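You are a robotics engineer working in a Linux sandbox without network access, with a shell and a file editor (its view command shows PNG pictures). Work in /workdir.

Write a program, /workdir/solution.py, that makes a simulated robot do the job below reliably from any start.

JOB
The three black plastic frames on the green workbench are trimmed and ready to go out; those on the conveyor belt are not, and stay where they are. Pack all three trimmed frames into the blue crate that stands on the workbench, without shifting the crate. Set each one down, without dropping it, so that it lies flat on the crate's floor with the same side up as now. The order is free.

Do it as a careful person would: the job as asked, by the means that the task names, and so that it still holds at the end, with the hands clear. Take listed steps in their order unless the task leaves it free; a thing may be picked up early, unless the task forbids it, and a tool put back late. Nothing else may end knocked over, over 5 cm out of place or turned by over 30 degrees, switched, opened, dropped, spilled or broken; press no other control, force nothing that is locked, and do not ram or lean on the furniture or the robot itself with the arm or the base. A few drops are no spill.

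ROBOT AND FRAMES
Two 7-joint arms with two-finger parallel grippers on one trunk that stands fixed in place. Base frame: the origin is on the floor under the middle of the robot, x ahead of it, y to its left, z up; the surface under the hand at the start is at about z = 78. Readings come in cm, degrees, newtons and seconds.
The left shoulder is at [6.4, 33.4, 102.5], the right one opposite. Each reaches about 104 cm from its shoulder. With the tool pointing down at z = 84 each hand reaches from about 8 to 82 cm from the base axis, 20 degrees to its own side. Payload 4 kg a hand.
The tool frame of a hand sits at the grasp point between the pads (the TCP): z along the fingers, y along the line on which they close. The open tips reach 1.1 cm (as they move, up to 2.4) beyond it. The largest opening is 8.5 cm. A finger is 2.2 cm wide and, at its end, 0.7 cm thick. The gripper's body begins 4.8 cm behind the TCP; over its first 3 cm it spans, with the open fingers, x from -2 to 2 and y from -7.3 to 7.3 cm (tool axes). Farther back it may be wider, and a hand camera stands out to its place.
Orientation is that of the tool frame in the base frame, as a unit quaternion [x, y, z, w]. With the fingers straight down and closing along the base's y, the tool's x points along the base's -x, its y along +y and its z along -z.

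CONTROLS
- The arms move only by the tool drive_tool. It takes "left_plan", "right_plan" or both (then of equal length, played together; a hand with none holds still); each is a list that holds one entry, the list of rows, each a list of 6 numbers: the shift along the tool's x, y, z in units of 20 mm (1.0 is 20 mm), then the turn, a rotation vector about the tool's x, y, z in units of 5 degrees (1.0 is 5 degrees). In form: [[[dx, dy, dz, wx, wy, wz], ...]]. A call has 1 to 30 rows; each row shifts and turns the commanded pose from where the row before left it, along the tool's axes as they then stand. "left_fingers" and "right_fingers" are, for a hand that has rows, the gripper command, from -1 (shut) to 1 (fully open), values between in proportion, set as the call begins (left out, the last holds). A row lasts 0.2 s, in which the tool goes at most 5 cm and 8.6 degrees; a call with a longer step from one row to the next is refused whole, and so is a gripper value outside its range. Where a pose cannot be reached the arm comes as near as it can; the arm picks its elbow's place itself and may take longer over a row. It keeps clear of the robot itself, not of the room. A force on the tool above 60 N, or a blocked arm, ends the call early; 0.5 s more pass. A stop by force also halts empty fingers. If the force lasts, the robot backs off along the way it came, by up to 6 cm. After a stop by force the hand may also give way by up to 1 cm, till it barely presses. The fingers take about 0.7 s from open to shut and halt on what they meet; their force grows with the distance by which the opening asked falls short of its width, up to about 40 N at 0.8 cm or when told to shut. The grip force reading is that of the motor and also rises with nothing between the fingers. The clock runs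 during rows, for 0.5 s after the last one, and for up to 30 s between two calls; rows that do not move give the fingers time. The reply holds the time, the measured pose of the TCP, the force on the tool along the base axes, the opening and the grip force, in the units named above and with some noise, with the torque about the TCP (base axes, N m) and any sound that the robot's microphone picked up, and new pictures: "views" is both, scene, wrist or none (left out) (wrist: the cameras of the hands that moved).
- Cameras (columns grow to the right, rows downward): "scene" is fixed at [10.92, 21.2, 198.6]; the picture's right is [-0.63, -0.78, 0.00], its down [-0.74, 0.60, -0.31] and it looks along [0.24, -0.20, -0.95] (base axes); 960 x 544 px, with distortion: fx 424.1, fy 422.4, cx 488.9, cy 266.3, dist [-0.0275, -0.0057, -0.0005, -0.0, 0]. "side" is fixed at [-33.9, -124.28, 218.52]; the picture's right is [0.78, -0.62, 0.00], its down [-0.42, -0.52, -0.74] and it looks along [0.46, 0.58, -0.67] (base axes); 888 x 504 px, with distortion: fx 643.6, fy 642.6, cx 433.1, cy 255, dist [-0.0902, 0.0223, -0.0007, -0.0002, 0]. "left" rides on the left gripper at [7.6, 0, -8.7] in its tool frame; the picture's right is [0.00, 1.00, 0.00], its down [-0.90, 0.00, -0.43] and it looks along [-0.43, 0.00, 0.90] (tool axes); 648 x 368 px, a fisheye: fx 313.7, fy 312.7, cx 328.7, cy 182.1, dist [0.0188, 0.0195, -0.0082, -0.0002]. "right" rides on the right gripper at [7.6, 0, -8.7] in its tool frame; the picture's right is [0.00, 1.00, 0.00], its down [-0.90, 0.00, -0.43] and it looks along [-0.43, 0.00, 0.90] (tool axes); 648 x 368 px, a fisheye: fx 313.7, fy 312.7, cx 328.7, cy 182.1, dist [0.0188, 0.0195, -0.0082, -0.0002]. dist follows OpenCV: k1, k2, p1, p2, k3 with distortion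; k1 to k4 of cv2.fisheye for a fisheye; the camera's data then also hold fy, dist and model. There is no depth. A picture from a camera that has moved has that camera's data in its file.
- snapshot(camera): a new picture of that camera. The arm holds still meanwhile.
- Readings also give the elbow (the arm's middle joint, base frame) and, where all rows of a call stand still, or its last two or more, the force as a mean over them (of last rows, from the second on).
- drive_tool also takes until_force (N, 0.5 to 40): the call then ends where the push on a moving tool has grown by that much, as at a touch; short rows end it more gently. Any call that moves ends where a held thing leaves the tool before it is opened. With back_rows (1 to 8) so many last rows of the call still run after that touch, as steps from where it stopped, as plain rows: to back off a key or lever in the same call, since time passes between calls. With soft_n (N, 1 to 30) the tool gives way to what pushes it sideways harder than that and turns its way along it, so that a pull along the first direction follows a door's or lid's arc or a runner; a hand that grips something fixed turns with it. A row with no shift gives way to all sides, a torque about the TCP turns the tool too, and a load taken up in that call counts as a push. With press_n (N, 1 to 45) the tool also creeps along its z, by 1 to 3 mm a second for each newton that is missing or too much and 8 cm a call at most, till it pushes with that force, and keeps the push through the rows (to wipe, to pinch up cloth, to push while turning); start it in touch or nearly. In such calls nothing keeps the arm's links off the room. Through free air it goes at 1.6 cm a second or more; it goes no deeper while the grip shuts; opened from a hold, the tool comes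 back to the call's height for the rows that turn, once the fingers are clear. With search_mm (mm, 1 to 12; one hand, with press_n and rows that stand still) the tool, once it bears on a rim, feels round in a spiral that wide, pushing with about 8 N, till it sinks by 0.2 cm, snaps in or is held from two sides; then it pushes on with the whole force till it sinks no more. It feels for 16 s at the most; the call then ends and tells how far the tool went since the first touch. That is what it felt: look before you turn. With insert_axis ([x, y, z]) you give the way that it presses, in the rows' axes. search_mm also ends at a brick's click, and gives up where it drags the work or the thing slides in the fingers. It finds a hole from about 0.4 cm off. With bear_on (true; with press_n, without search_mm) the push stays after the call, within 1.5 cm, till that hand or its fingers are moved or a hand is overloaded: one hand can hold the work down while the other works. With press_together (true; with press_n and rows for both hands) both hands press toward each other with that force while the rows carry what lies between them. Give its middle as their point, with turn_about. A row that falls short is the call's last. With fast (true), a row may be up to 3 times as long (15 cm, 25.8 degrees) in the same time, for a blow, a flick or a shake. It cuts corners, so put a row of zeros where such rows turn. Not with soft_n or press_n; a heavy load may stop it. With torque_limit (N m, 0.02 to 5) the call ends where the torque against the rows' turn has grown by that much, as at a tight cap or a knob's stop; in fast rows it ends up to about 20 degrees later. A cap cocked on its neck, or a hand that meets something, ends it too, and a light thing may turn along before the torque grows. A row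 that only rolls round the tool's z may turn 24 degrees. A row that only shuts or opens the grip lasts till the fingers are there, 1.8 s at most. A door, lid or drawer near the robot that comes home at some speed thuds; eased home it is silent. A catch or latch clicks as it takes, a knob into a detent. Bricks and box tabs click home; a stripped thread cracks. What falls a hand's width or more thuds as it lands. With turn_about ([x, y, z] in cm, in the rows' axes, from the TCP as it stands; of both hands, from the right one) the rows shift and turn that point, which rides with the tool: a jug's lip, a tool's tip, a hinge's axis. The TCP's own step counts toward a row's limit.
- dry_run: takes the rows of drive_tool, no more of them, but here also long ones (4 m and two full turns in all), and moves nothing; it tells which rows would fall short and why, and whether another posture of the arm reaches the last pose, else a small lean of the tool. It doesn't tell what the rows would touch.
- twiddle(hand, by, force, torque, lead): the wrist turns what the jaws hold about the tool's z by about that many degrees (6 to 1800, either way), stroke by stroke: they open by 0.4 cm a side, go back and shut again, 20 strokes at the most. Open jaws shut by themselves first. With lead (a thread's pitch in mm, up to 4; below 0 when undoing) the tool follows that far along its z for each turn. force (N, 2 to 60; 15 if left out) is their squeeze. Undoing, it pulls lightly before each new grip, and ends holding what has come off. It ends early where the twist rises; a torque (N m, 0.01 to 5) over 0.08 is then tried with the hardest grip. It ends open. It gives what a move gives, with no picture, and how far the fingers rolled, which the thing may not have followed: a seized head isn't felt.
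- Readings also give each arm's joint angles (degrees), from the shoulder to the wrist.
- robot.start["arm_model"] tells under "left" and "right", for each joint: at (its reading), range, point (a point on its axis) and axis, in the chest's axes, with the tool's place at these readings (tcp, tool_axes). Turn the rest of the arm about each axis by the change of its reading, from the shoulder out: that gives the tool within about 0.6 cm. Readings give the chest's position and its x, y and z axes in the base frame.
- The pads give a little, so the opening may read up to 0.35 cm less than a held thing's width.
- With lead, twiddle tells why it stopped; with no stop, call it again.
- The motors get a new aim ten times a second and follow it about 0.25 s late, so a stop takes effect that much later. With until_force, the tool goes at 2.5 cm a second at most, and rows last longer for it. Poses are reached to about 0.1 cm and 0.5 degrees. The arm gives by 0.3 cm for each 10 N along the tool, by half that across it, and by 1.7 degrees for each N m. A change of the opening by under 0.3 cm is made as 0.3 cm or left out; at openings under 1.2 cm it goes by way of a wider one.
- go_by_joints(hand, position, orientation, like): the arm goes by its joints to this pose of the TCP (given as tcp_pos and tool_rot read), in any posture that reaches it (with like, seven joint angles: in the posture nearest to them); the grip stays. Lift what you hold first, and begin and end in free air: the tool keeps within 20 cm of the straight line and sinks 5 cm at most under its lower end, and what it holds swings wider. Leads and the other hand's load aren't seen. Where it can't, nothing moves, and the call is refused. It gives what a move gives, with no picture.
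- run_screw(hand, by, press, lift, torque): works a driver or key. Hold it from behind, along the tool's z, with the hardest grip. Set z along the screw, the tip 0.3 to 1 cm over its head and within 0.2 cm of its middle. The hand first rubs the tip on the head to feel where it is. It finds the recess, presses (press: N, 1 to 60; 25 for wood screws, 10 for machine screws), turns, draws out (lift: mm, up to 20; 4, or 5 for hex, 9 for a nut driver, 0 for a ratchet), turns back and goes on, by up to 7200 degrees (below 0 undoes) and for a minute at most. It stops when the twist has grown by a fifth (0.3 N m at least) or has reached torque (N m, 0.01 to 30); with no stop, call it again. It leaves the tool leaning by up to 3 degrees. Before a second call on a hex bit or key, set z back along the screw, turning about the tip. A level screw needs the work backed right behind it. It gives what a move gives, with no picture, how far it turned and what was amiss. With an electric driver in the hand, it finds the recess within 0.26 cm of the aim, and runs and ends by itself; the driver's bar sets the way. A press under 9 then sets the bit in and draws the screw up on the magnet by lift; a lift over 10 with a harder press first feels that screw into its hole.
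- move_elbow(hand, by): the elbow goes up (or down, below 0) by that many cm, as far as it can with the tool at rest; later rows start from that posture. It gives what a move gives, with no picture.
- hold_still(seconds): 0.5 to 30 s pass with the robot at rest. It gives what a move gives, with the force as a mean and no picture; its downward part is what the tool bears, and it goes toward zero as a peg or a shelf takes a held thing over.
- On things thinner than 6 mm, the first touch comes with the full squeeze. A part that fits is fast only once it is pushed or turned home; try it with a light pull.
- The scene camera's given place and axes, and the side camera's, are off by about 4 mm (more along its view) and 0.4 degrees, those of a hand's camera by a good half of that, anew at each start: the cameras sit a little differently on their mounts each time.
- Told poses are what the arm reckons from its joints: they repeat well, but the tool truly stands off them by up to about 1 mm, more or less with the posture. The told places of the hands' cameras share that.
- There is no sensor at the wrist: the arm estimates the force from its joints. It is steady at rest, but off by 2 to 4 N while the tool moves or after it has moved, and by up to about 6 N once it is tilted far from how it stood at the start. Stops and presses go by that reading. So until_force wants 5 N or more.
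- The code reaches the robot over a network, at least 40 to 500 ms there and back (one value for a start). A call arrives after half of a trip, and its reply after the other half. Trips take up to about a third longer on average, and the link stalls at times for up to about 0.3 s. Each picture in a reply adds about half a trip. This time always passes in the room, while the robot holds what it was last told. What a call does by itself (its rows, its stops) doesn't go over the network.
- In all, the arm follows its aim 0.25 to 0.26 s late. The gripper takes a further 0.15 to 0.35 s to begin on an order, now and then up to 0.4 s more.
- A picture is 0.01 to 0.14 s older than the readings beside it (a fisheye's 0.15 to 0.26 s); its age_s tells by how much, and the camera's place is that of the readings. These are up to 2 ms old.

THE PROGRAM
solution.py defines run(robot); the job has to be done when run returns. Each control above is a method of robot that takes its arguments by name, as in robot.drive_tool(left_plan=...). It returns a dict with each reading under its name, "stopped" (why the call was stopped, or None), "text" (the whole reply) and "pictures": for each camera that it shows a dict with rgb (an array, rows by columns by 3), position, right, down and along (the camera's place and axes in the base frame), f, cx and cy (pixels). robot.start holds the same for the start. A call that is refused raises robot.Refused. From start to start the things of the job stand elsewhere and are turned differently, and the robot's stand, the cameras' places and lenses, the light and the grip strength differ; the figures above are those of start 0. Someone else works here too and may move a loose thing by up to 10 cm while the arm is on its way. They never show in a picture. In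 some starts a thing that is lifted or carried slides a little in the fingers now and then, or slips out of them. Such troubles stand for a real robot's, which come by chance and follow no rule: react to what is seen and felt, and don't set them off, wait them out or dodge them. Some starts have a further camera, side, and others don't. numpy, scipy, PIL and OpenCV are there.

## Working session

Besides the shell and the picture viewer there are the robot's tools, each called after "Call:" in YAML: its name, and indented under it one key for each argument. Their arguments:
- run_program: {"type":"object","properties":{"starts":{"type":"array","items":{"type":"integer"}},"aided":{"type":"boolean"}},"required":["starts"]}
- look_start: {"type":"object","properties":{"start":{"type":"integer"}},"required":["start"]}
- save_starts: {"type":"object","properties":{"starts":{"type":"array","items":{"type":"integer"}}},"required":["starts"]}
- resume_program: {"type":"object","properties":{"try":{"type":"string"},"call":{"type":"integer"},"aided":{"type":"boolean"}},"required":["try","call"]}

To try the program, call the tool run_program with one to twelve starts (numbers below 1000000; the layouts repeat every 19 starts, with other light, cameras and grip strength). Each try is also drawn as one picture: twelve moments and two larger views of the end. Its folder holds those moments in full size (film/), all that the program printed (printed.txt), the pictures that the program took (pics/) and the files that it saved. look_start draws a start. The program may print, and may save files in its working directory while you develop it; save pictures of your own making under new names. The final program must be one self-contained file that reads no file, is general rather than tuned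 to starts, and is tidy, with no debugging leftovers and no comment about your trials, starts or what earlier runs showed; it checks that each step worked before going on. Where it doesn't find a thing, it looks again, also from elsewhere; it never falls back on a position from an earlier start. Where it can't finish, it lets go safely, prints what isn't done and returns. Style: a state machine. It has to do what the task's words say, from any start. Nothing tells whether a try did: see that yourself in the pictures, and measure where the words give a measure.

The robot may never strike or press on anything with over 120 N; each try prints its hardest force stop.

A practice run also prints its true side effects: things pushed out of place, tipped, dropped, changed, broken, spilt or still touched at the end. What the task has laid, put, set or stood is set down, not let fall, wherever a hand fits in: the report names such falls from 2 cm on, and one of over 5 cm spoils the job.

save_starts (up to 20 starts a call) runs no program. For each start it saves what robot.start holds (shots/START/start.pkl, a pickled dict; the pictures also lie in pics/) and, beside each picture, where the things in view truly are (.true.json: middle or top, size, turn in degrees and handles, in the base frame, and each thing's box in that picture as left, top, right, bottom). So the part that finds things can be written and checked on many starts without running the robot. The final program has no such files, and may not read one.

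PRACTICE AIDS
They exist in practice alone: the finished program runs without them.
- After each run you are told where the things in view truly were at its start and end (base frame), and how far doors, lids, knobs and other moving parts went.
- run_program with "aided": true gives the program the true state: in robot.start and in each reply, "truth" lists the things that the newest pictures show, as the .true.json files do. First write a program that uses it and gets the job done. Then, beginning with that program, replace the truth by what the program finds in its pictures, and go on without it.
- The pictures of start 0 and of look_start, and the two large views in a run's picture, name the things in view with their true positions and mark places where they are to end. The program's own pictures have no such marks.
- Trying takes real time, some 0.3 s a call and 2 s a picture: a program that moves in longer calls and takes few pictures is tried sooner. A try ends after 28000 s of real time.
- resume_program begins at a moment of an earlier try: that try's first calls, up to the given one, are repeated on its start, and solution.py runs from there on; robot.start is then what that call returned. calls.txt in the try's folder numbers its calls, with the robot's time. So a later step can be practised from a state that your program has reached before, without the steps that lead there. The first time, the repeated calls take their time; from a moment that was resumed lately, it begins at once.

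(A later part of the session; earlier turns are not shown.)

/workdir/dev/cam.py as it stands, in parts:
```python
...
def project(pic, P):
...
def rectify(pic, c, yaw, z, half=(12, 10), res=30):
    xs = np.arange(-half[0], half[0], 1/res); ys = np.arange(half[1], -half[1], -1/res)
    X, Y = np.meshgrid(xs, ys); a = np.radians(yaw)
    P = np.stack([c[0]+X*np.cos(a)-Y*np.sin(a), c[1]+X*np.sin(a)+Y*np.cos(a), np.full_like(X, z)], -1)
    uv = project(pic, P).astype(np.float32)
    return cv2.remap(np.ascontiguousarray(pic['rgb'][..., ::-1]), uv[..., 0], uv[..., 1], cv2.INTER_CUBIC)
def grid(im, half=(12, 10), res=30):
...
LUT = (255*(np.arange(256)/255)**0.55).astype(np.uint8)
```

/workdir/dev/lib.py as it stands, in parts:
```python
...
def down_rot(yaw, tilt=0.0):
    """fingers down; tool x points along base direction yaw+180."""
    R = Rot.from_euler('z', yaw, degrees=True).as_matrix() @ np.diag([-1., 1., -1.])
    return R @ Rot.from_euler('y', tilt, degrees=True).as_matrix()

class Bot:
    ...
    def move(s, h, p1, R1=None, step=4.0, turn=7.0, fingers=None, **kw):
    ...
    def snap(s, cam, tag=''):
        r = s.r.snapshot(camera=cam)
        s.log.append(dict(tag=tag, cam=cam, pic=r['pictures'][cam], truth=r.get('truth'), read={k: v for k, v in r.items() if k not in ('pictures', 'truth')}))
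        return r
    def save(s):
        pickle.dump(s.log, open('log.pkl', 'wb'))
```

View /workdir/dev/m1.png

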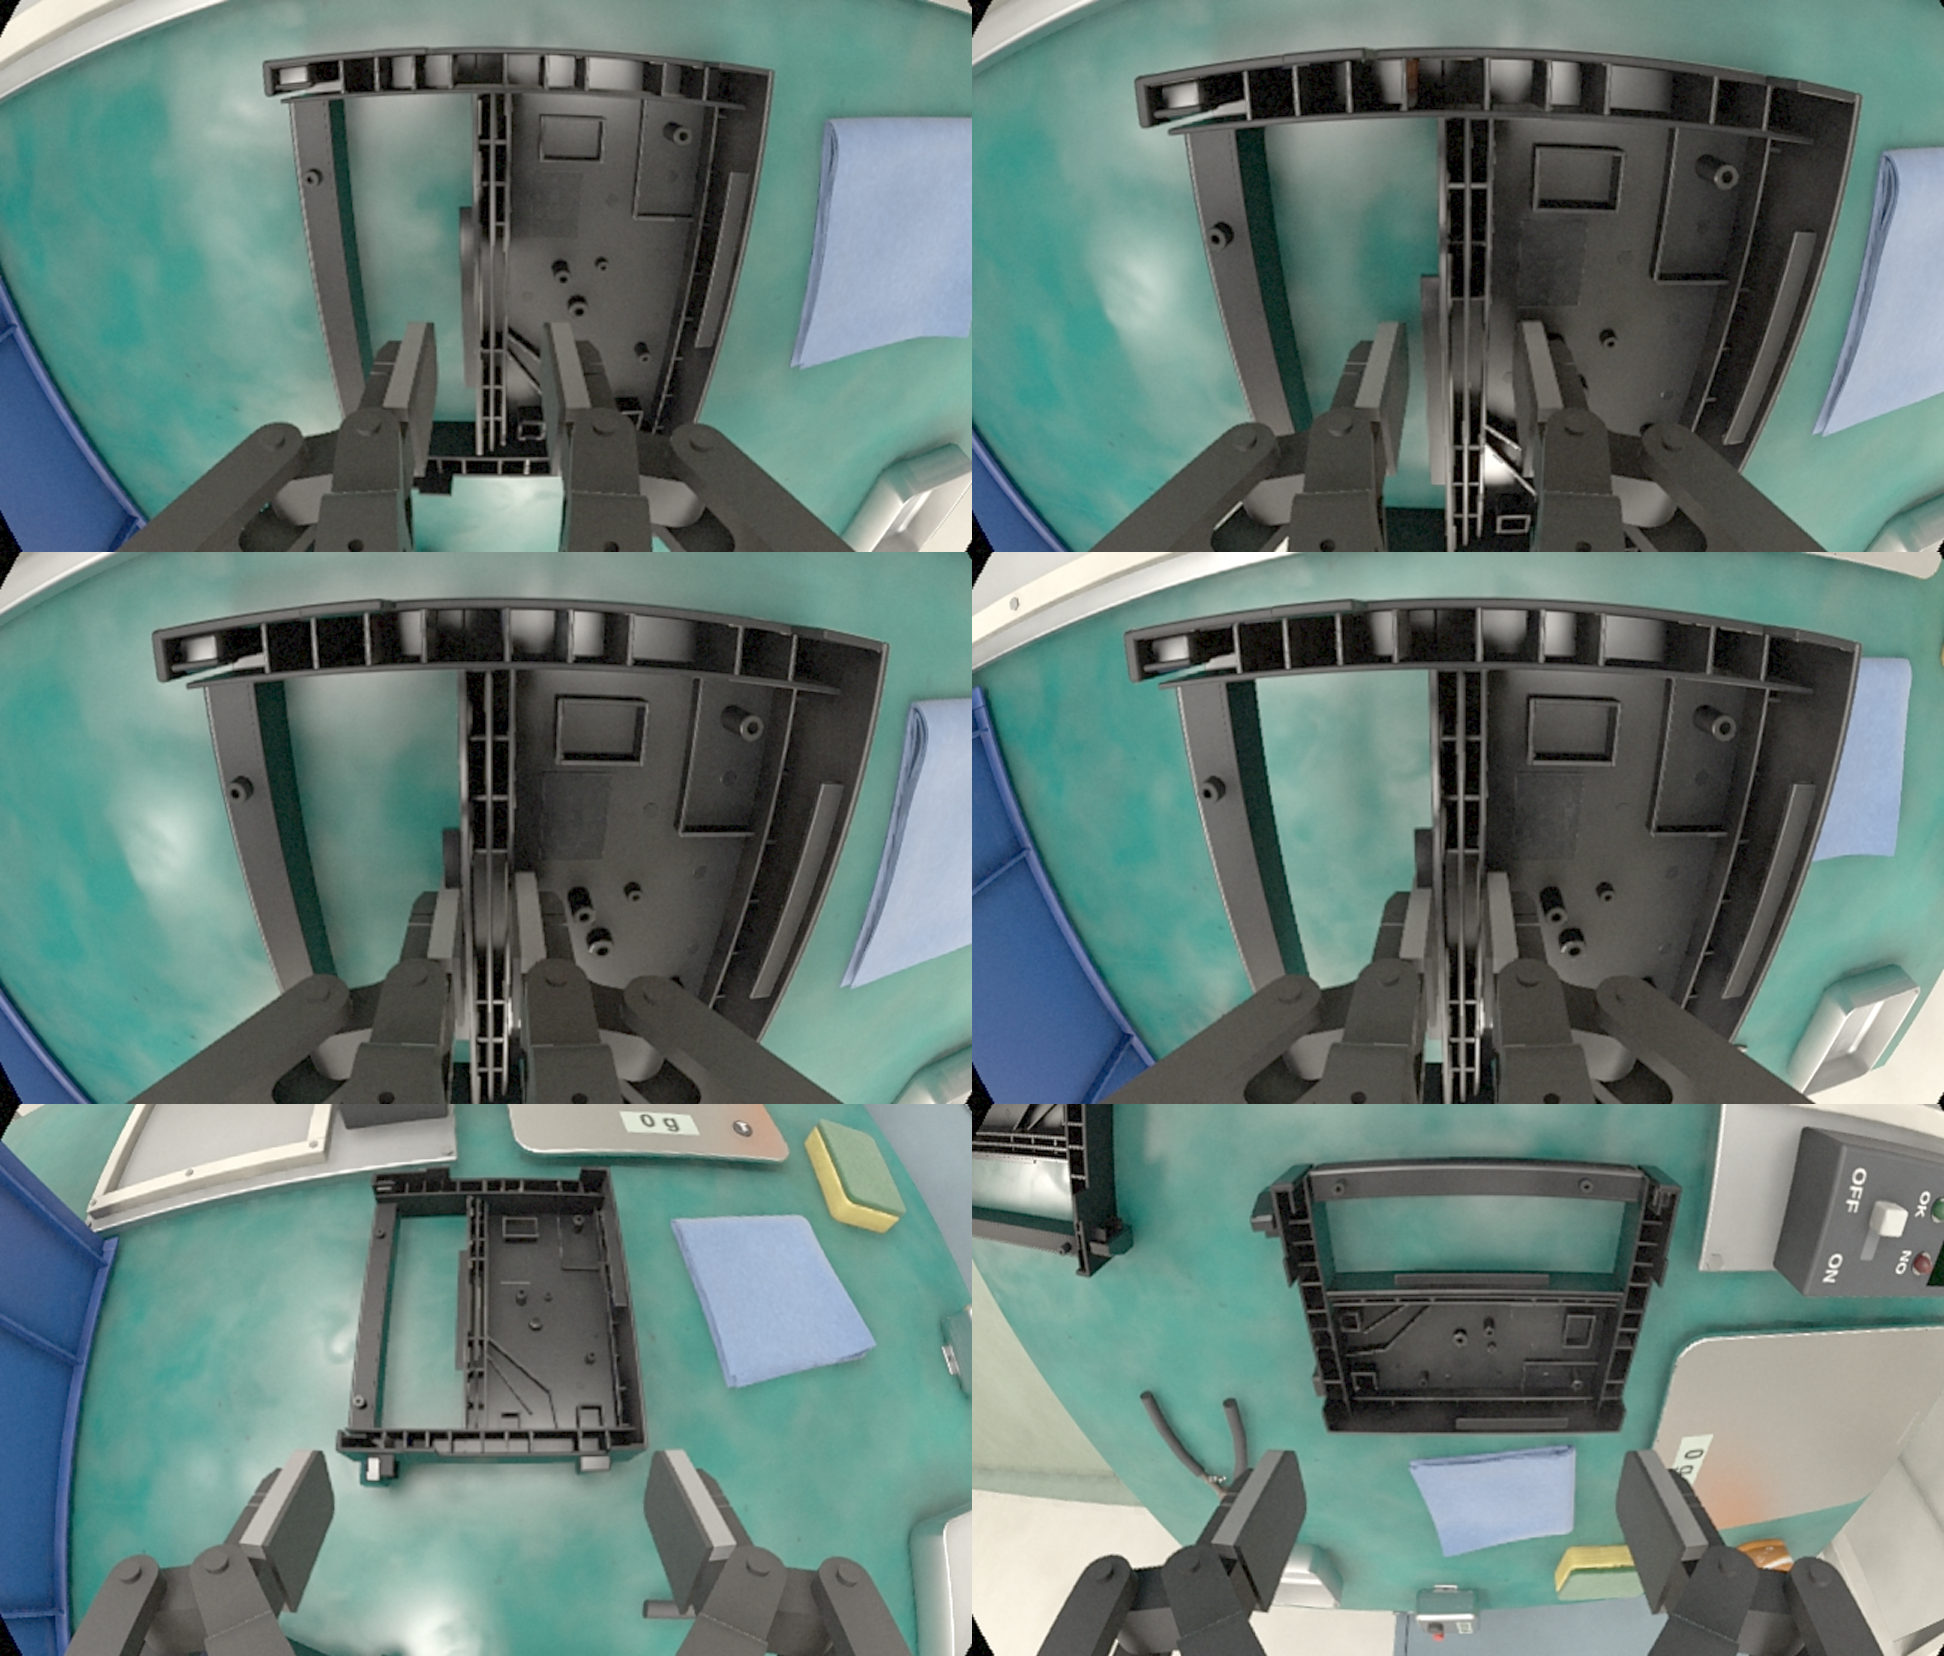

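View /workdir/dev/m2.png

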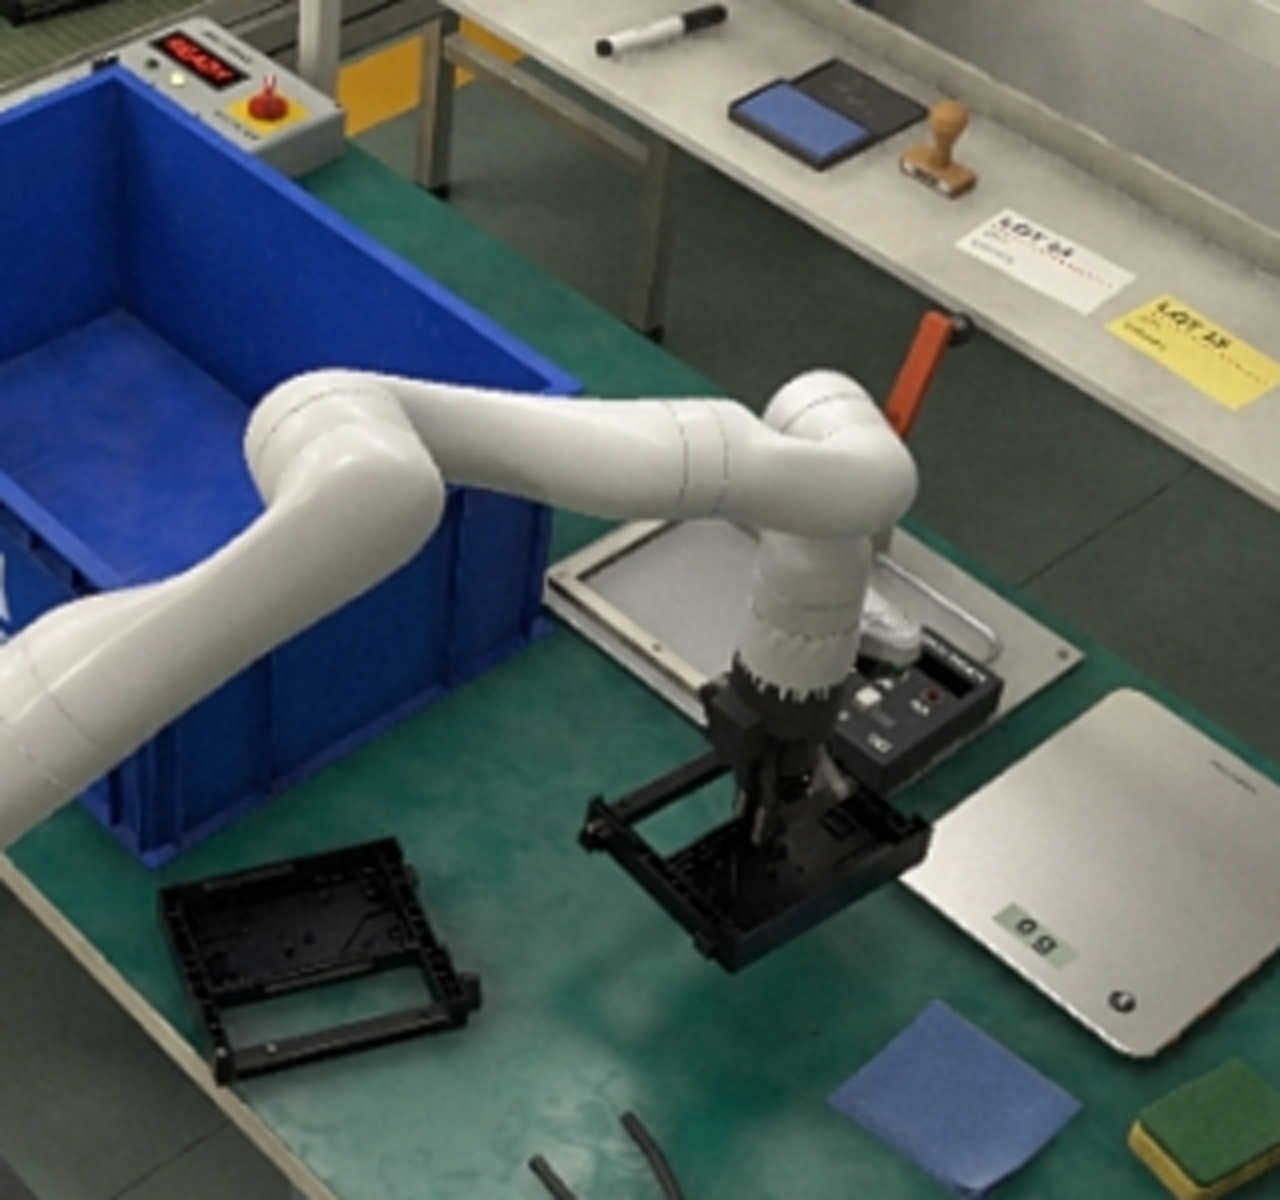

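```bash
cd /workdir; cat >> dev/cam.py <<'EOF'
from scipy.spatial.transform import Rotation as Rot
def rays(pic, uv):
    uv = np.asarray(uv, np.float64).reshape(-1, 1, 2)
    K = np.array([[pic['f'], 0, pic['cx']], [0, pic['fy'], pic['cy']], [0, 0, 1.]])
    k = np.asarray(pic['dist'], float)
    n = (cv2.fisheye.undistortPoints(uv, K, k) if pic['model'] == 'fisheye' else cv2.undistortPoints(uv, K, k)).reshape(-1, 2)
    d = np.c_[n, np.ones(len(n))]
    return d/np.linalg.norm(d, axis=1)[:, None]
def axes(pic): return np.array([pic['right'], pic['down'], pic['along']], float).T
def shifted(pic, d):
    A = axes(pic); q = dict(pic)
    q['position'] = np.asarray(pic['position'])+A @ d[:3]
    B = A @ Rot.from_rotvec(np.radians(d[3:])).as_matrix()
    q['right'], q['down'], q['along'] = B.T
    return q
EOF
cat > dev/bundle.py <<'EOF'
import sys; sys.path.insert(0,'dev')
from cam import *; import pickle, itertools
from scipy.optimize import least_squares
L=pickle.load(open('runs/002_start0/log.pkl','rb'))[:8]+pickle.load(open('runs/004_start0/log.pkl','rb'))[:13]
pics=[l['pic'] for l in L]
sift=cv2.SIFT_create(contrastThreshold=0.015)
F=[]
for p in pics:
    g=cv2.cvtColor(LUT[p['rgb']],cv2.COLOR_RGB2GRAY)
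    m=np.full(g.shape,255,np.uint8); m[225:,:235]=0; m[225:,420:]=0
    k,d=sift.detectAndCompute(g,m); F.append((rays(p,[x.pt for x in k]),d))
bf=cv2.BFMatcher(); M=[]
for i,j in itertools.combinations(range(len(pics)),2):
    if np.linalg.norm(pics[i]['position']-pics[j]['position'])<3: continue
    for a,b in bf.knnMatch(F[i][1],F[j][1],k=2):
        if a.distance<0.7*b.distance: M.append((i,j,*F[i][0][a.queryIdx],*F[j][0][a.trainIdx]))
M=np.array(M); I,J=M[:,0].astype(int),M[:,1].astype(int)
def res(d):
    q=[shifted(p,d) for p in pics]
    A=np.array([axes(p) for p in q]); C=np.array([p['position'] for p in q])
    a=np.einsum('nij,nj->ni',A[I],M[:,2:5]); b=np.einsum('nij,nj->ni',A[J],M[:,5:8])
    t=C[J]-C[I]; n=np.cross(t,a); n2=np.cross(t,b)
    e=(n*b).sum(1)
    return 313*e/np.sqrt((n**2).sum(1)+(n2**2).sum(1))
d=np.zeros(6)
for s in (3,1,0.5):
    d=least_squares(res,d,loss='cauchy',f_scale=s).x; r=res(d); print(d.round(3),len(r),np.median(abs(r)),np.median(abs(res(0*d))))
pickle.dump([shifted(p,d) for p in pics],open('dev/cal0.pkl','wb')); np.save('dev/d0.npy',d)
EOF
python3 dev/bundle.py
cat > dev/sweep.py <<'EOF'
import sys; sys.path.insert(0,'dev')
from cam import *; import pickle
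pics=pickle.load(open('dev/cal0.pkl','rb'))
out=[]
for z in (78.25,79.7,80.0,80.4,81.6,79.0):
    ims=np.array([rectify(p,(65.3,-57.6),-5,z,half=(11,9),res=40) for p in pics[:20]]).astype(np.float32)
    ims[ims.sum(-1)==0]=np.nan
    g=np.log(ims+8)
    hp=np.array([i-cv2.GaussianBlur(np.nan_to_num(i,nan=3.5),(0,0),10) for i in g])
    im=np.nanmedian(g,0)+1.5*np.nanmean(np.clip(hp,-.5,.5),0)
    im=np.clip((np.nan_to_num(im)-2.3)*90,0,255).astype(np.uint8)
    im=grid(im,(11,9),40); cv2.putText(im,str(z),(40,60),0,1,(0,0,255),2); out.append(im)
cv2.imwrite('dev/m1.png',np.vstack([np.hstack(out[i:i+2]) for i in (0,3)]))
EOF
python3 dev/sweep.py 2>/dev/null
```

```text
[ 0.348  0.112  0.413  0.325 -0.249  0.16 ] 7538 7.453501575187851 7.649934777330123
[ 0.337  0.06   0.333  0.19  -0.213  0.114] 7538 7.542123506340902 7.649934777330123
[ 0.34   0.063  0.308  0.192 -0.226  0.159] 7538 7.5345924716495 7.649934777330123
```

View /workdir/dev/m1.png

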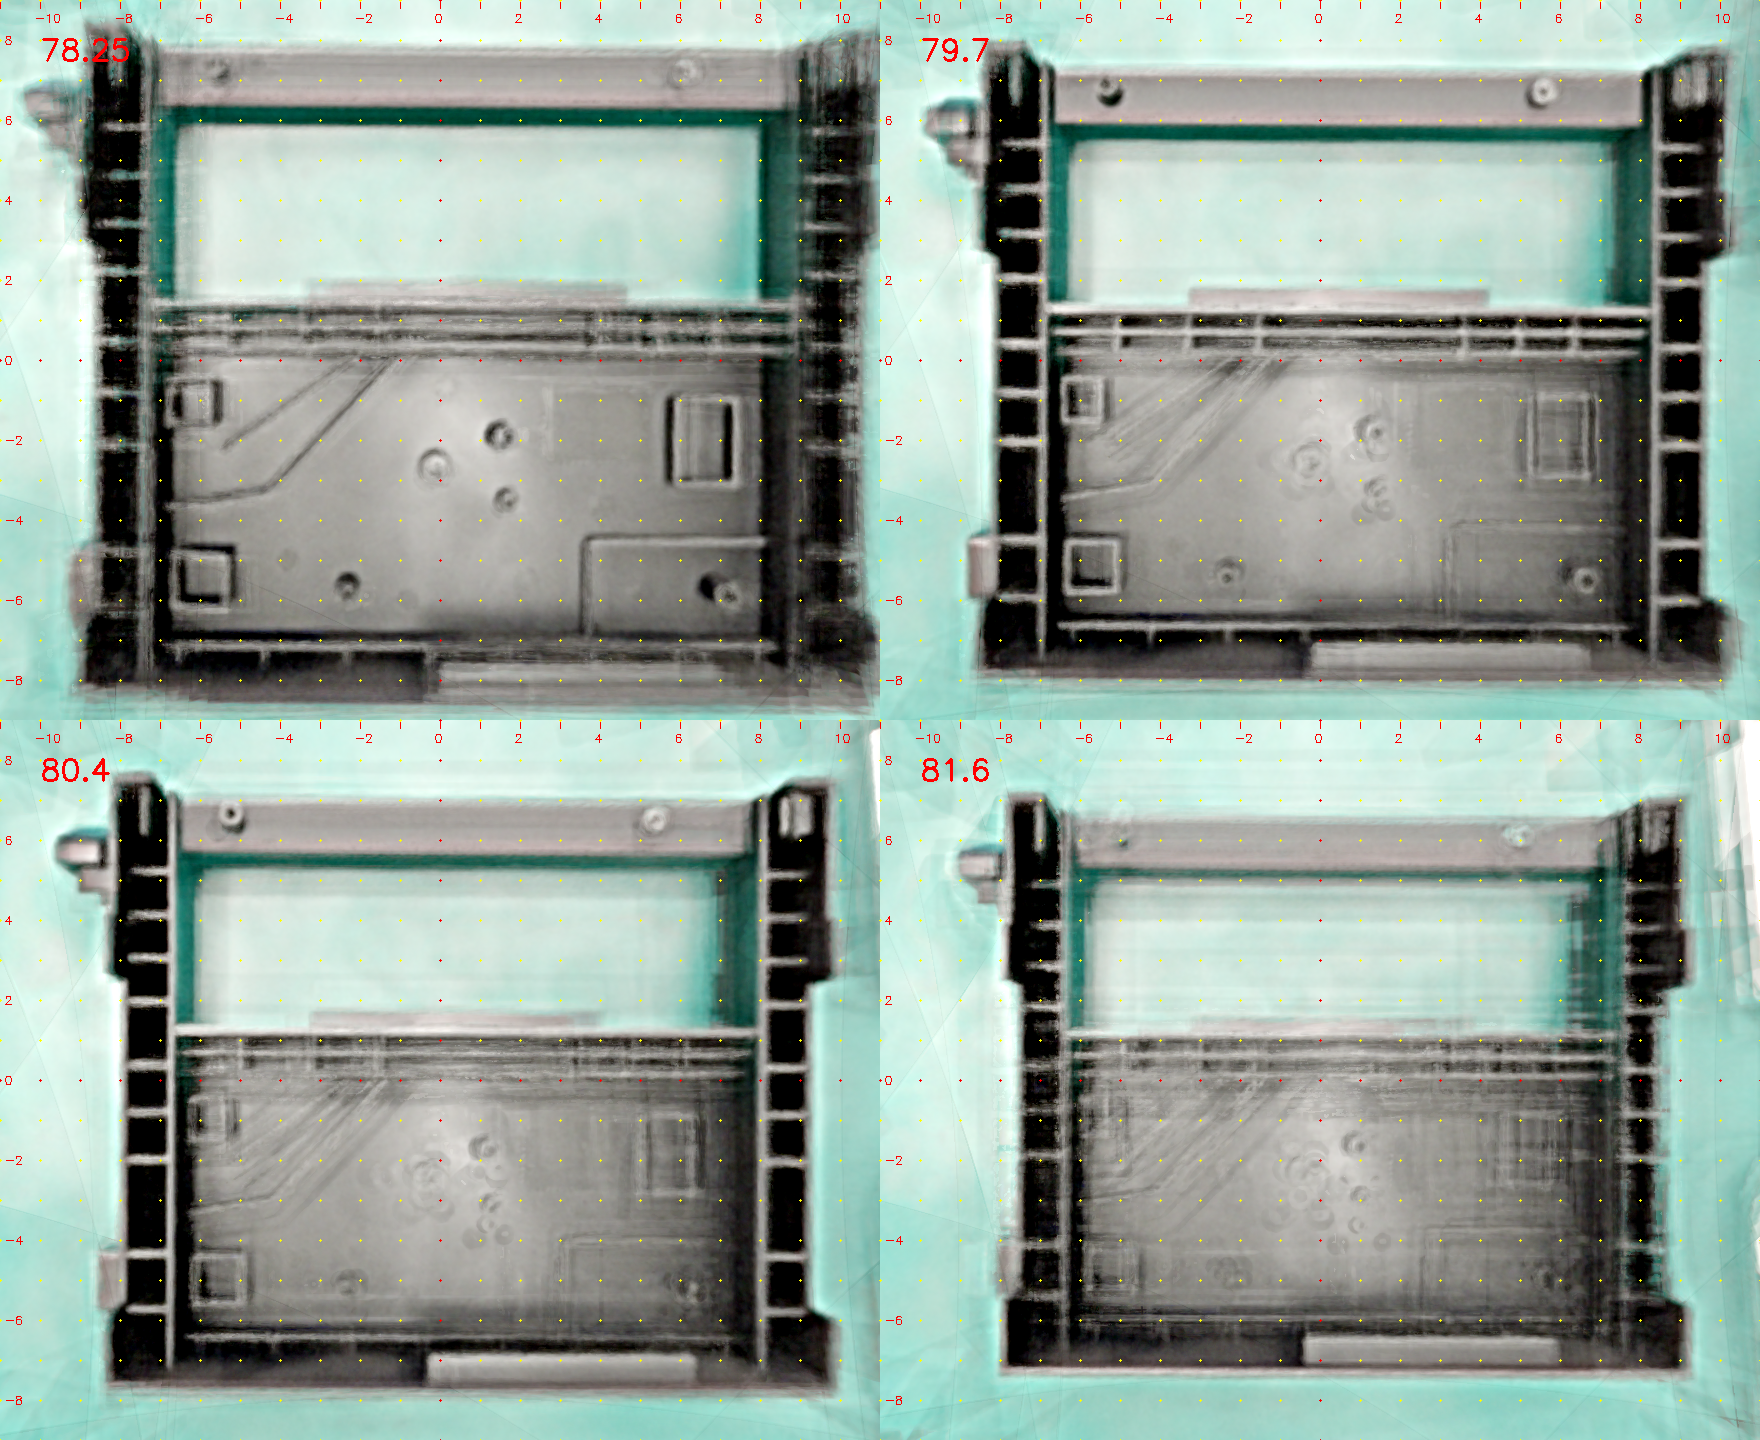

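```bash
cd /workdir; python3 -c "
import pickle
for s in range(19):
    d=pickle.load(open(f'shots/{s}/start.pkl','rb'))
    print(s, d['left_joint angles'], d['right_joint angles'])
"
cat > dev/explore4.py <<'EOF'

def run(robot):
    b = Bot(robot)
    b.move('left', [37.6, 2, 120]); b.snap('left', 'crate')
    b.move('left', [42, 12, 122], down_rot(80)); b.snap('left', 'crate')
    b.move('left', [45, 12, 122], down_rot(170)); b.snap('left', 'crate')
    b.move('left', [45, 15, 122], down_rot(90))
    # the left camera looks toward -y at the right hand
    b.move('left', [45, 22, 128], down_rot(270-360+0, 0) if False else down_rot(90, 0))
    for yaw in (180, 270):
        b.move('left', [45, 22, 128], down_rot(yaw))
    r = b.move('left', [45, 12, 122], down_rot(270, -60)); print(r['left_tcp_pos'], r['left_tool_rot'], r['left_joint angles'])
    b.move('right', [45, -30, 115], down_rot(90), fingers=-0.45)
    for yaw in (90, 135, 180, 270):
        r = b.move('right', [45, -25, 110], down_rot(yaw)); print(r['right_tcp_pos'], r['right_joint angles'])
        b.snap('left', 'hand'); b.snap('scene', 'hand')
    b.save()
EOF
cat dev/lib.py dev/explore4.py > solution.py
```

```text
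0 [42.0, 18.8, -3.3, 83.0, 1.1, 78.2, 134.6] [26.2, 18.4, 55.5, 88.8, -15.2, 80.8, -149.7]
1 [46.7, 19.5, 2.2, 80.7, -0.8, 79.8, 135.5] [35.9, 36.6, 74.6, 88.9, -35.6, 81.7, -138.8]
2 [21.8, 23.3, -18.3, 71.0, 7.1, 86.8, 141.0] [-38.2, 19.0, -75.5, 88.3, 18.4, 86.8, 142.5]
3 [19.5, 35.2, -21.1, 50.0, 12.1, 96.5, 144.4] [27.4, 28.2, 63.4, 79.6, -25.0, 87.1, -145.7]
4 [17.1, 24.2, -24.2, 77.8, 9.8, 80.1, 138.9] [2.4, 35.3, 40.0, 73.3, -22.2, 79.0, -143.6]
5 [20.1, 27.4, -22.5, 81.7, 10.6, 73.1, 136.6] [26.4, 18.0, 56.7, 89.5, -15.2, 80.7, -148.5]
6 [22.6, 24.1, -18.8, 66.9, 7.6, 90.2, 140.1] [115.8, -36.8, 76.7, 94.0, 35.9, 94.7, 141.1]
7 [8.9, 35.6, -31.7, 71.2, 18.3, 78.0, 140.5] [113.9, -35.7, 75.4, 92.0, 34.8, 96.8, 142.9]
8 [32.4, 42.2, -7.0, 36.5, 4.7, 101.4, 143.1] [118.8, -34.5, 79.7, 89.8, 34.1, 96.0, 142.8]
9 [14.4, 19.7, -22.3, 75.9, 7.4, 85.8, 144.0] [47.6, 24.1, 78.5, 91.3, -23.8, 84.1, -147.5]
10 [39.2, 18.8, -5.4, 89.4, 1.7, 71.9, 135.0] [27.2, 16.9, 59.2, 85.2, -14.4, 86.0, -148.2]
11 [23.6, 28.6, -20.4, 78.0, 9.9, 75.1, 135.8] [23.5, 18.8, 50.6, 92.0, -14.9, 76.2, -150.9]
12 [16.6, 25.5, -25.7, 80.3, 11.1, 76.6, 137.4] [0.9, 34.4, 38.5, 74.5, -21.1, 78.1, -143.1]
13 [31.0, 27.7, -8.1, 79.4, 3.9, 73.1, 140.7] [-50.4, 33.1, -88.3, 87.9, 33.1, 90.8, 143.0]
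14 [-1.6, 31.1, -37.2, 77.9, 18.7, 77.1, 144.3] [-37.1, 32.9, -77.7, 84.0, 32.2, 88.3, 140.8]
15 [27.3, 21.3, -24.3, 86.1, 8.9, 74.5, 127.5] [30.1, 25.2, 54.1, 84.7, -20.5, 80.5, -155.3]
16 [22.4, 35.4, -16.1, 49.6, 9.3, 95.9, 145.4] [116.5, -38.9, 75.7, 95.4, 37.7, 94.6, 138.9]
17 [19.6, 22.6, -20.0, 73.2, 7.6, 85.5, 141.3] [25.2, 21.6, 52.0, 93.6, -17.7, 73.5, -150.0]
18 [16.2, 21.6, -23.1, 73.8, 8.3, 86.3, 141.7] [34.4, 25.1, 61.0, 93.0, -22.5, 75.3, -149.9]
```

Call:
run_program:
  starts: [0]
  aided: true

```text
start 0: the program ran to its end; ended at 30 s after 24 calls; force stops 0; side effects: none; picture: runs/005_start0/film.png
truly, at the start (base frame, cm): plastic frame middle [65.3, -57.6, 79.8], turned -5.0 degrees; blue crate top [57.0, 0.0, 78.6], turned -90.0 degrees; plastic frame middle [40.8, -42.0, 79.8], turned 158.0 degrees; plastic frame middle [37.8, 43.1, 79.8], turned 9.0 degrees; blue crate middle [57.0, 0.0, 90.5], turned -90.0 degrees; sprue nippers middle [42.2, -70.2, 78.5], turned -90.0 degrees; black nipper handle middle [46.4, -69.9, 78.5], turned to 20.0 degrees (shut 0.0, open 20.0)
truly, at the end (base frame, cm): plastic frame middle [65.3, -57.6, 79.8], turned -5.0 degrees; blue crate top [57.0, 0.0, 78.6], turned -90.0 degrees; plastic frame middle [40.8, -42.0, 79.8], turned 158.0 degrees; plastic frame middle [37.8, 43.1, 79.8], turned 9.0 degrees; blue crate middle [57.0, 0.0, 90.5], turned -90.0 degrees
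truly, parts that move: black nipper handle turns from 0 (shut) to 20 (open) degrees: 20 at the start, 20 to 20 on the way, 20 at the end
[44.66, 20.95, 127.34] [0.991, -0.133, 0.015, 0.016] [8.0, 17.3, -14.6, 43.6, 3.4, 117.4, -5.0]
[44.96, -24.96, 110.01] [36.5, 12.3, 31.9, 84.1, -6.2, 85.6, -94.8]
[45.01, -25.01, 109.99] [30.7, 11.9, 24.8, 83.9, -5.0, 85.4, -50.9]
[45.06, -25.0, 110.04] [25.4, 11.7, 18.2, 83.7, -3.8, 85.3, -7.3]
[45.04, -25.0, 110.01] [17.7, 11.5, 7.9, 83.5, -1.5, 85.0, 80.4]
```

```bash
cd /workdir; python3 -c "
import sys; sys.path.insert(0,'dev')
from cam import *; import pickle
L=pickle.load(open('runs/005_start0/log.pkl','rb'))
ims=[cv2.resize(L[i]['pic']['rgb'][...,::-1],None,fx=1.5,fy=1.5,interpolation=cv2.INTER_CUBIC) for i in (0,1,2,3)]
cv2.imwrite('dev/m1.png',np.vstack([np.hstack(ims[i:i+2]) for i in (0,2)]))
"
cat > dev/explore5.py <<'EOF'

def run(robot):
    b = Bot(robot)
    b.move('left', [37.6, 2, 120]); b.move('right', [45, -40, 118], fingers=-0.45)
    for yaw in (90, 180):
        b.move('left', [45, 20, 122], down_rot(yaw))
    # left fingers level, pointing toward -y, camera on top
    R = np.array([[0, 0, 1], [-1, 0, 0], [0, -1, 0.]]).T
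    try:
        b.last = robot.go_by_joints(hand='left', position=[45, 0, 120], orientation=list(Rot.from_matrix(R).as_quat()))
    except robot.Refused as e: print(e)
    print(b.last['text'])
    for yaw in (90, 135, 180, 270):
        r = b.move('right', [45, -26, 108], down_rot(yaw)); print(r['right_tcp_pos'], r['right_joint angles'])
        b.snap('left', 'hand')
    b.save()
EOF
cat dev/lib.py dev/explore5.py > solution.py
```

```text
(no output)
```

View /workdir/dev/m1.png

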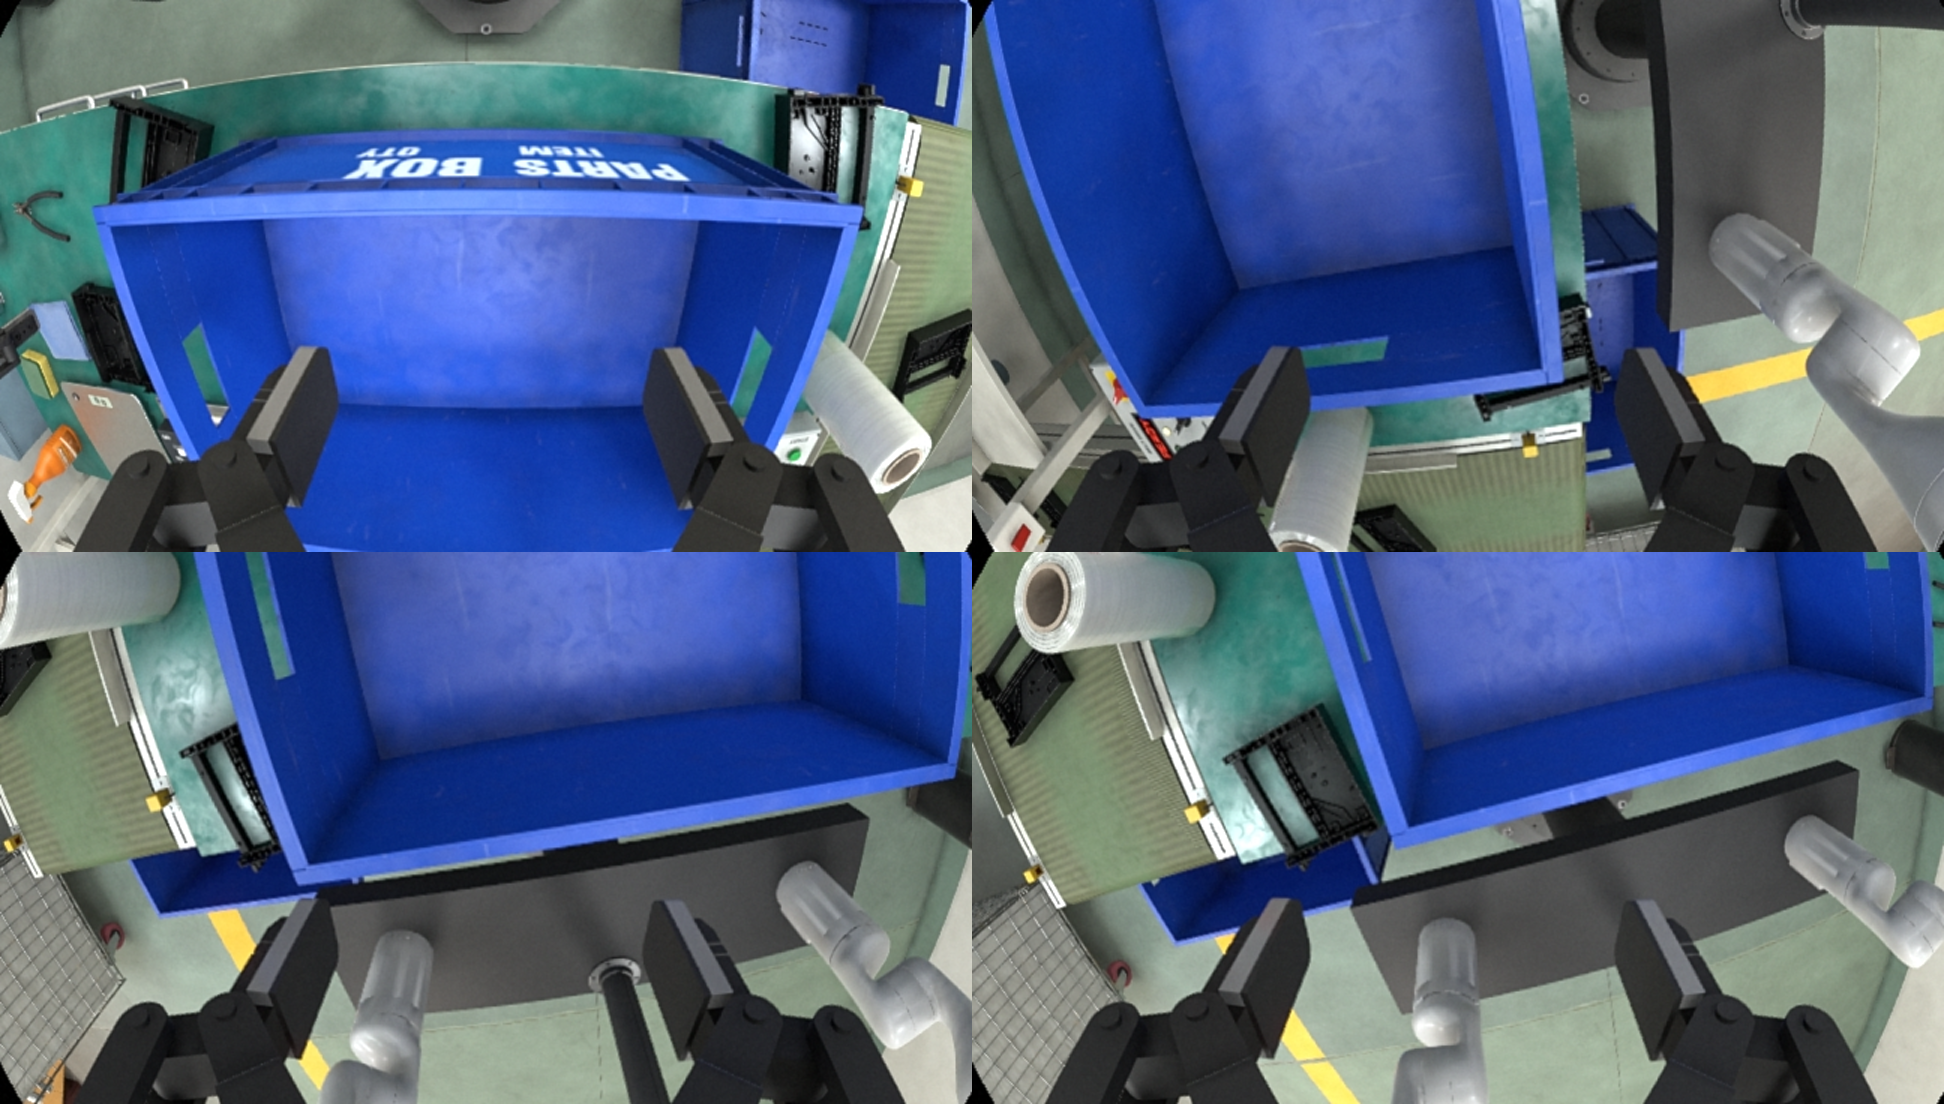

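Call:
run_program:
  starts: [0]
  aided: true

```text
start 0: the program ran to its end; ended at 28 s after 13 calls; force stops 0; side effects: none; picture: runs/006_start0/film.png
truly, at the start (base frame, cm): plastic frame middle [65.3, -57.6, 79.8], turned -5.0 degrees; blue crate top [57.0, 0.0, 78.6], turned -90.0 degrees; plastic frame middle [40.8, -42.0, 79.8], turned 158.0 degrees; plastic frame middle [37.8, 43.1, 79.8], turned 9.0 degrees; blue crate middle [57.0, 0.0, 90.5], turned -90.0 degrees; sprue nippers middle [42.2, -70.2, 78.5], turned -90.0 degrees; black nipper handle middle [46.4, -69.9, 78.5], turned to 20.0 degrees (shut 0.0, open 20.0)
truly, at the end (base frame, cm): plastic frame middle [65.3, -57.6, 79.8], turned -5.0 degrees; blue crate top [57.0, 0.0, 78.6], turned -90.0 degrees; plastic frame middle [40.8, -42.0, 79.8], turned 158.0 degrees; plastic frame middle [37.8, 43.1, 79.8], turned 9.0 degrees; blue crate middle [57.0, 0.0, 90.5], turned -90.0 degrees
truly, parts that move: black nipper handle turns from 0 (shut) to 20 (open) degrees: 20 at the start, 20 to 20 on the way, 20 at the end
time_s: 17.2
left_tcp_pos: [44.95, 0.03, 120.03]
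left_tool_rot: [0.5, -0.5, 0.5, 0.5]
left_wrist_force: [-0.5, 0.5, -2.4]
left_wrist_torque: [-0.24, -0.02, 0.14]
left_finger_gap: 8.52
left_gripper_force: 0.0
left_joint angles: [134.2, -41.7, 107.4, 112.3, -70.9, 49.5, 128.1]
left_elbow: [26.19, 51.8, 134.3]
right_tcp_pos: [45.03, -39.96, 117.98]
right_tool_rot: [0.0, 1.0, 0.001, 0.001]
right_wrist_force: [2.1, -0.5, 0.8]
right_wrist_torque: [0.1, 0.29, -0.06]
right_finger_gap: 2.27
right_gripper_force: 0.1
right_joint angles: [28.6, 15.1, 55.8, 69.9, -12.9, 101.2, -156.3]
right_elbow: [16.51, -28.19, 143.02]
chest position: [-0.0, -0.0, 102.5]
chest axes: [[1.0, 0.0, 0.0], [0.0, 1.0, 0.0], [0.0, 0.0, 1.0]]
[45.01, -26.07, 107.9] [36.1, 12.7, 33.4, 87.6, -6.8, 82.1, -92.5]
[45.01, -26.01, 108.0] [30.6, 11.8, 26.0, 87.8, -5.1, 81.4, -49.2]
[44.99, -26.02, 108.01] [25.3, 11.6, 19.2, 87.6, -3.8, 81.4, -5.6]
[45.04, -25.99, 108.02] [17.4, 11.5, 9.4, 87.2, -1.9, 81.3, 81.9]
```

```bash
cd /workdir; python3 -c "
import sys; sys.path.insert(0,'dev')
from cam import *; import pickle
L=pickle.load(open('runs/006_start0/log.pkl','rb'))
out=[]; res=20
for l in L:
    xs=np.arange(15,-15,-1/res); zs=np.arange(35,-3,-1/res)
    X,Z=np.meshgrid(xs,zs); p=l['read']['right_tcp_pos']
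    uv=project(l['pic'],np.stack([X+p[0],np.full_like(X,p[1]),Z+p[2]],-1)).astype(np.float32)
    im=LUT[cv2.remap(np.ascontiguousarray(l['pic']['rgb'][...,::-1]),uv[...,0],uv[...,1],cv2.INTER_CUBIC)]
    for x in range(-14,15,2):
        cv2.putText(im,str(x),((15-x)*res-8,15),0,.4,(0,0,255))
        for z in range(-2,35,2):
            cv2.circle(im,((15-x)*res,(35-z)*res),1,(0,0,255),-1)
            if x==14: cv2.putText(im,str(z),(0,(35-z)*res+4),0,.4,(0,0,255))
    out.append(im)
cv2.imwrite('dev/m1.png',np.hstack([out[0],out[2],out[3]]))
"
```

```text
Traceback (most recent call last):
  File "<string>", line 8, in <module>
    X,Z=np.meshgrid(xs,zs); p=l['read']['right_tcp_pos']
                              ~~~~~~~~~^^^^^^^^^^^^^^^^^
KeyError: 'right_tcp_pos'
```

View /workdir/dev/m1.png

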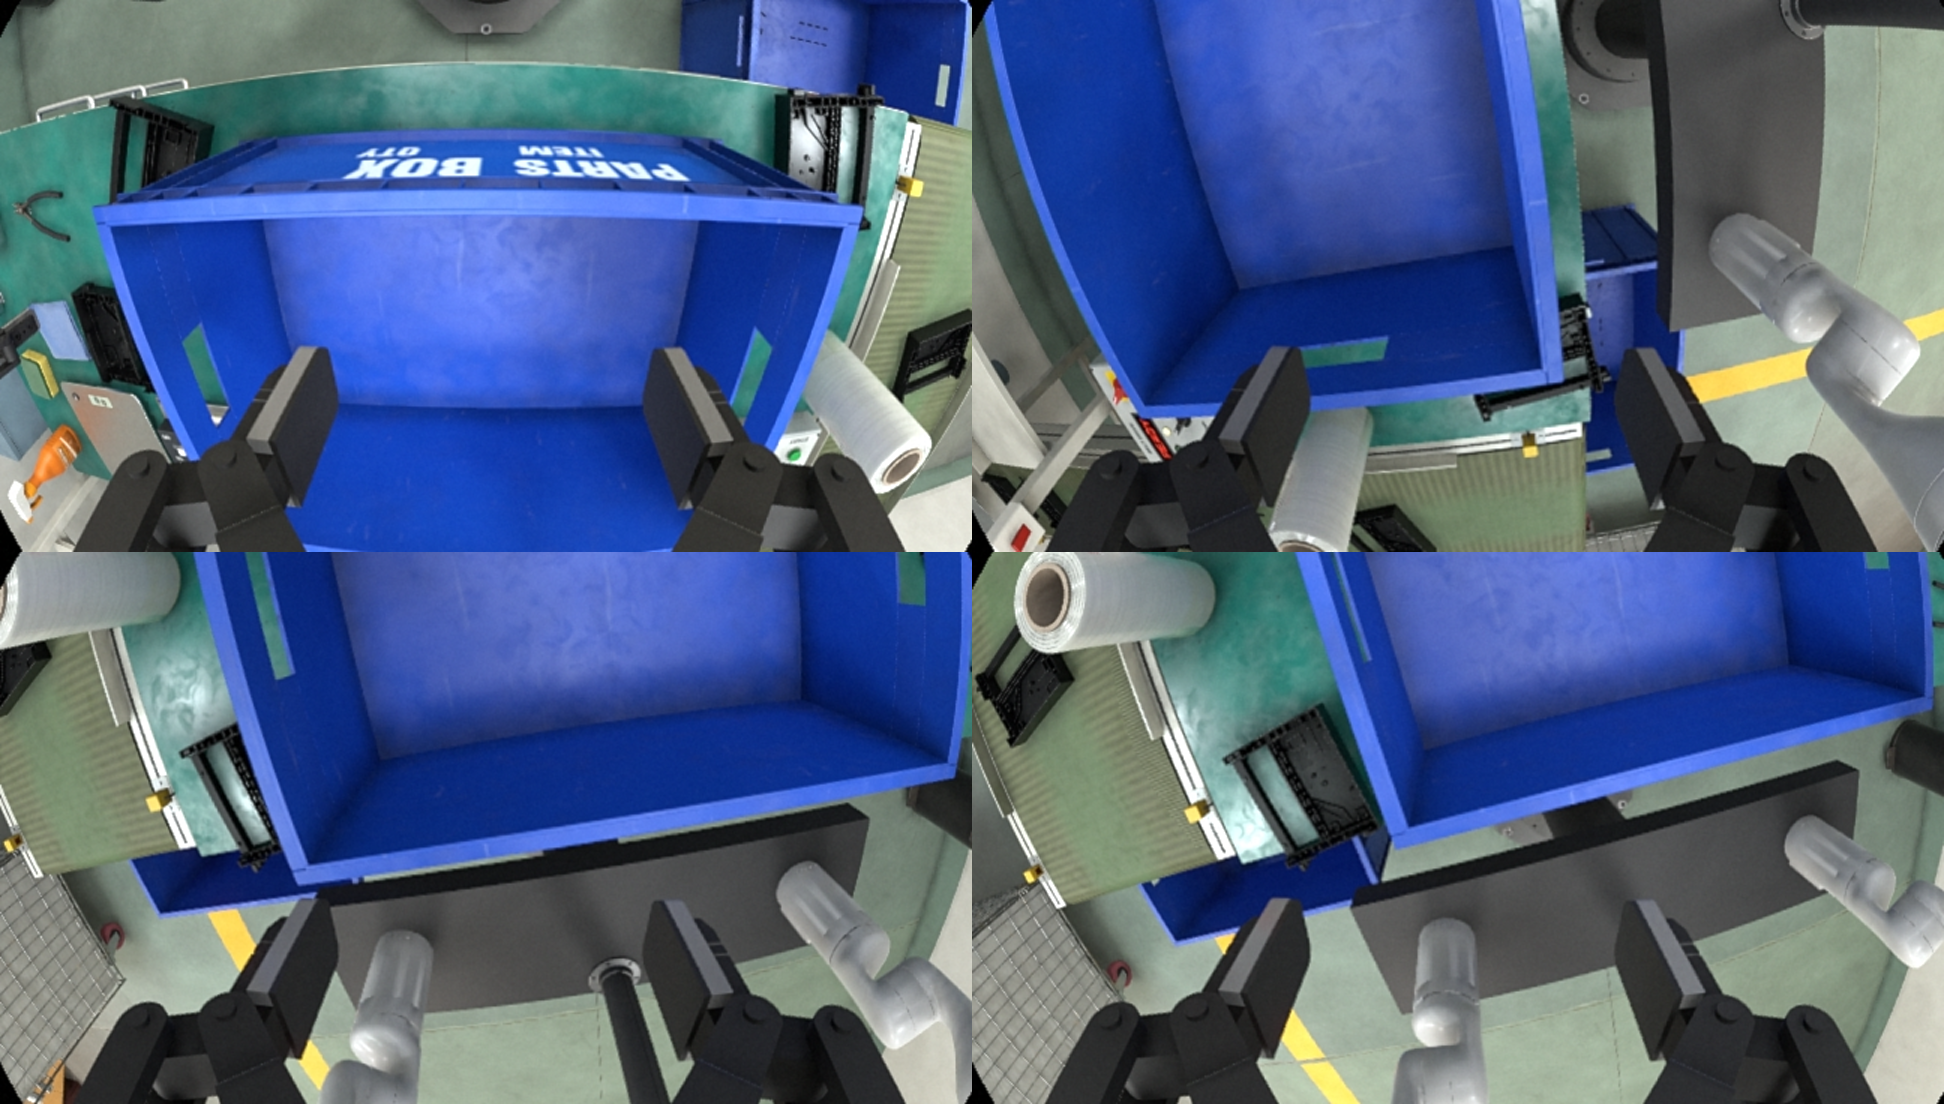

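```bash
cd /workdir; python3 -c "
import sys; sys.path.insert(0,'dev')
from cam import *; import pickle
L=pickle.load(open('runs/006_start0/log.pkl','rb'))
print(L[0]['read'])
out=[]; res=20
for l in L:
    xs=np.arange(15,-15,-1/res); zs=np.arange(35,-3,-1/res)
    X,Z=np.meshgrid(xs,zs); p=[45,-26,108]
    uv=project(l['pic'],np.stack([X+p[0],np.full_like(X,p[1]),Z+p[2]],-1)).astype(np.float32)
    im=LUT[cv2.remap(np.ascontiguousarray(l['pic']['rgb'][...,::-1]),uv[...,0],uv[...,1],cv2.INTER_CUBIC)]
    for x in range(-14,15,2):
        cv2.putText(im,str(x),((15-x)*res-8,15),0,.4,(0,0,255))
        for z in range(-2,35,2):
            cv2.circle(im,((15-x)*res,(35-z)*res),1,(0,0,255),-1)
            if x==14: cv2.putText(im,str(z),(0,(35-z)*res+4),0,.4,(0,0,255))
    out.append(im)
cv2.imwrite('dev/m3.png',np.hstack([out[0],out[2],out[3]]))
"
```

```text
{'stopped': None, 'text': 'taken', 'taken': ''}
```

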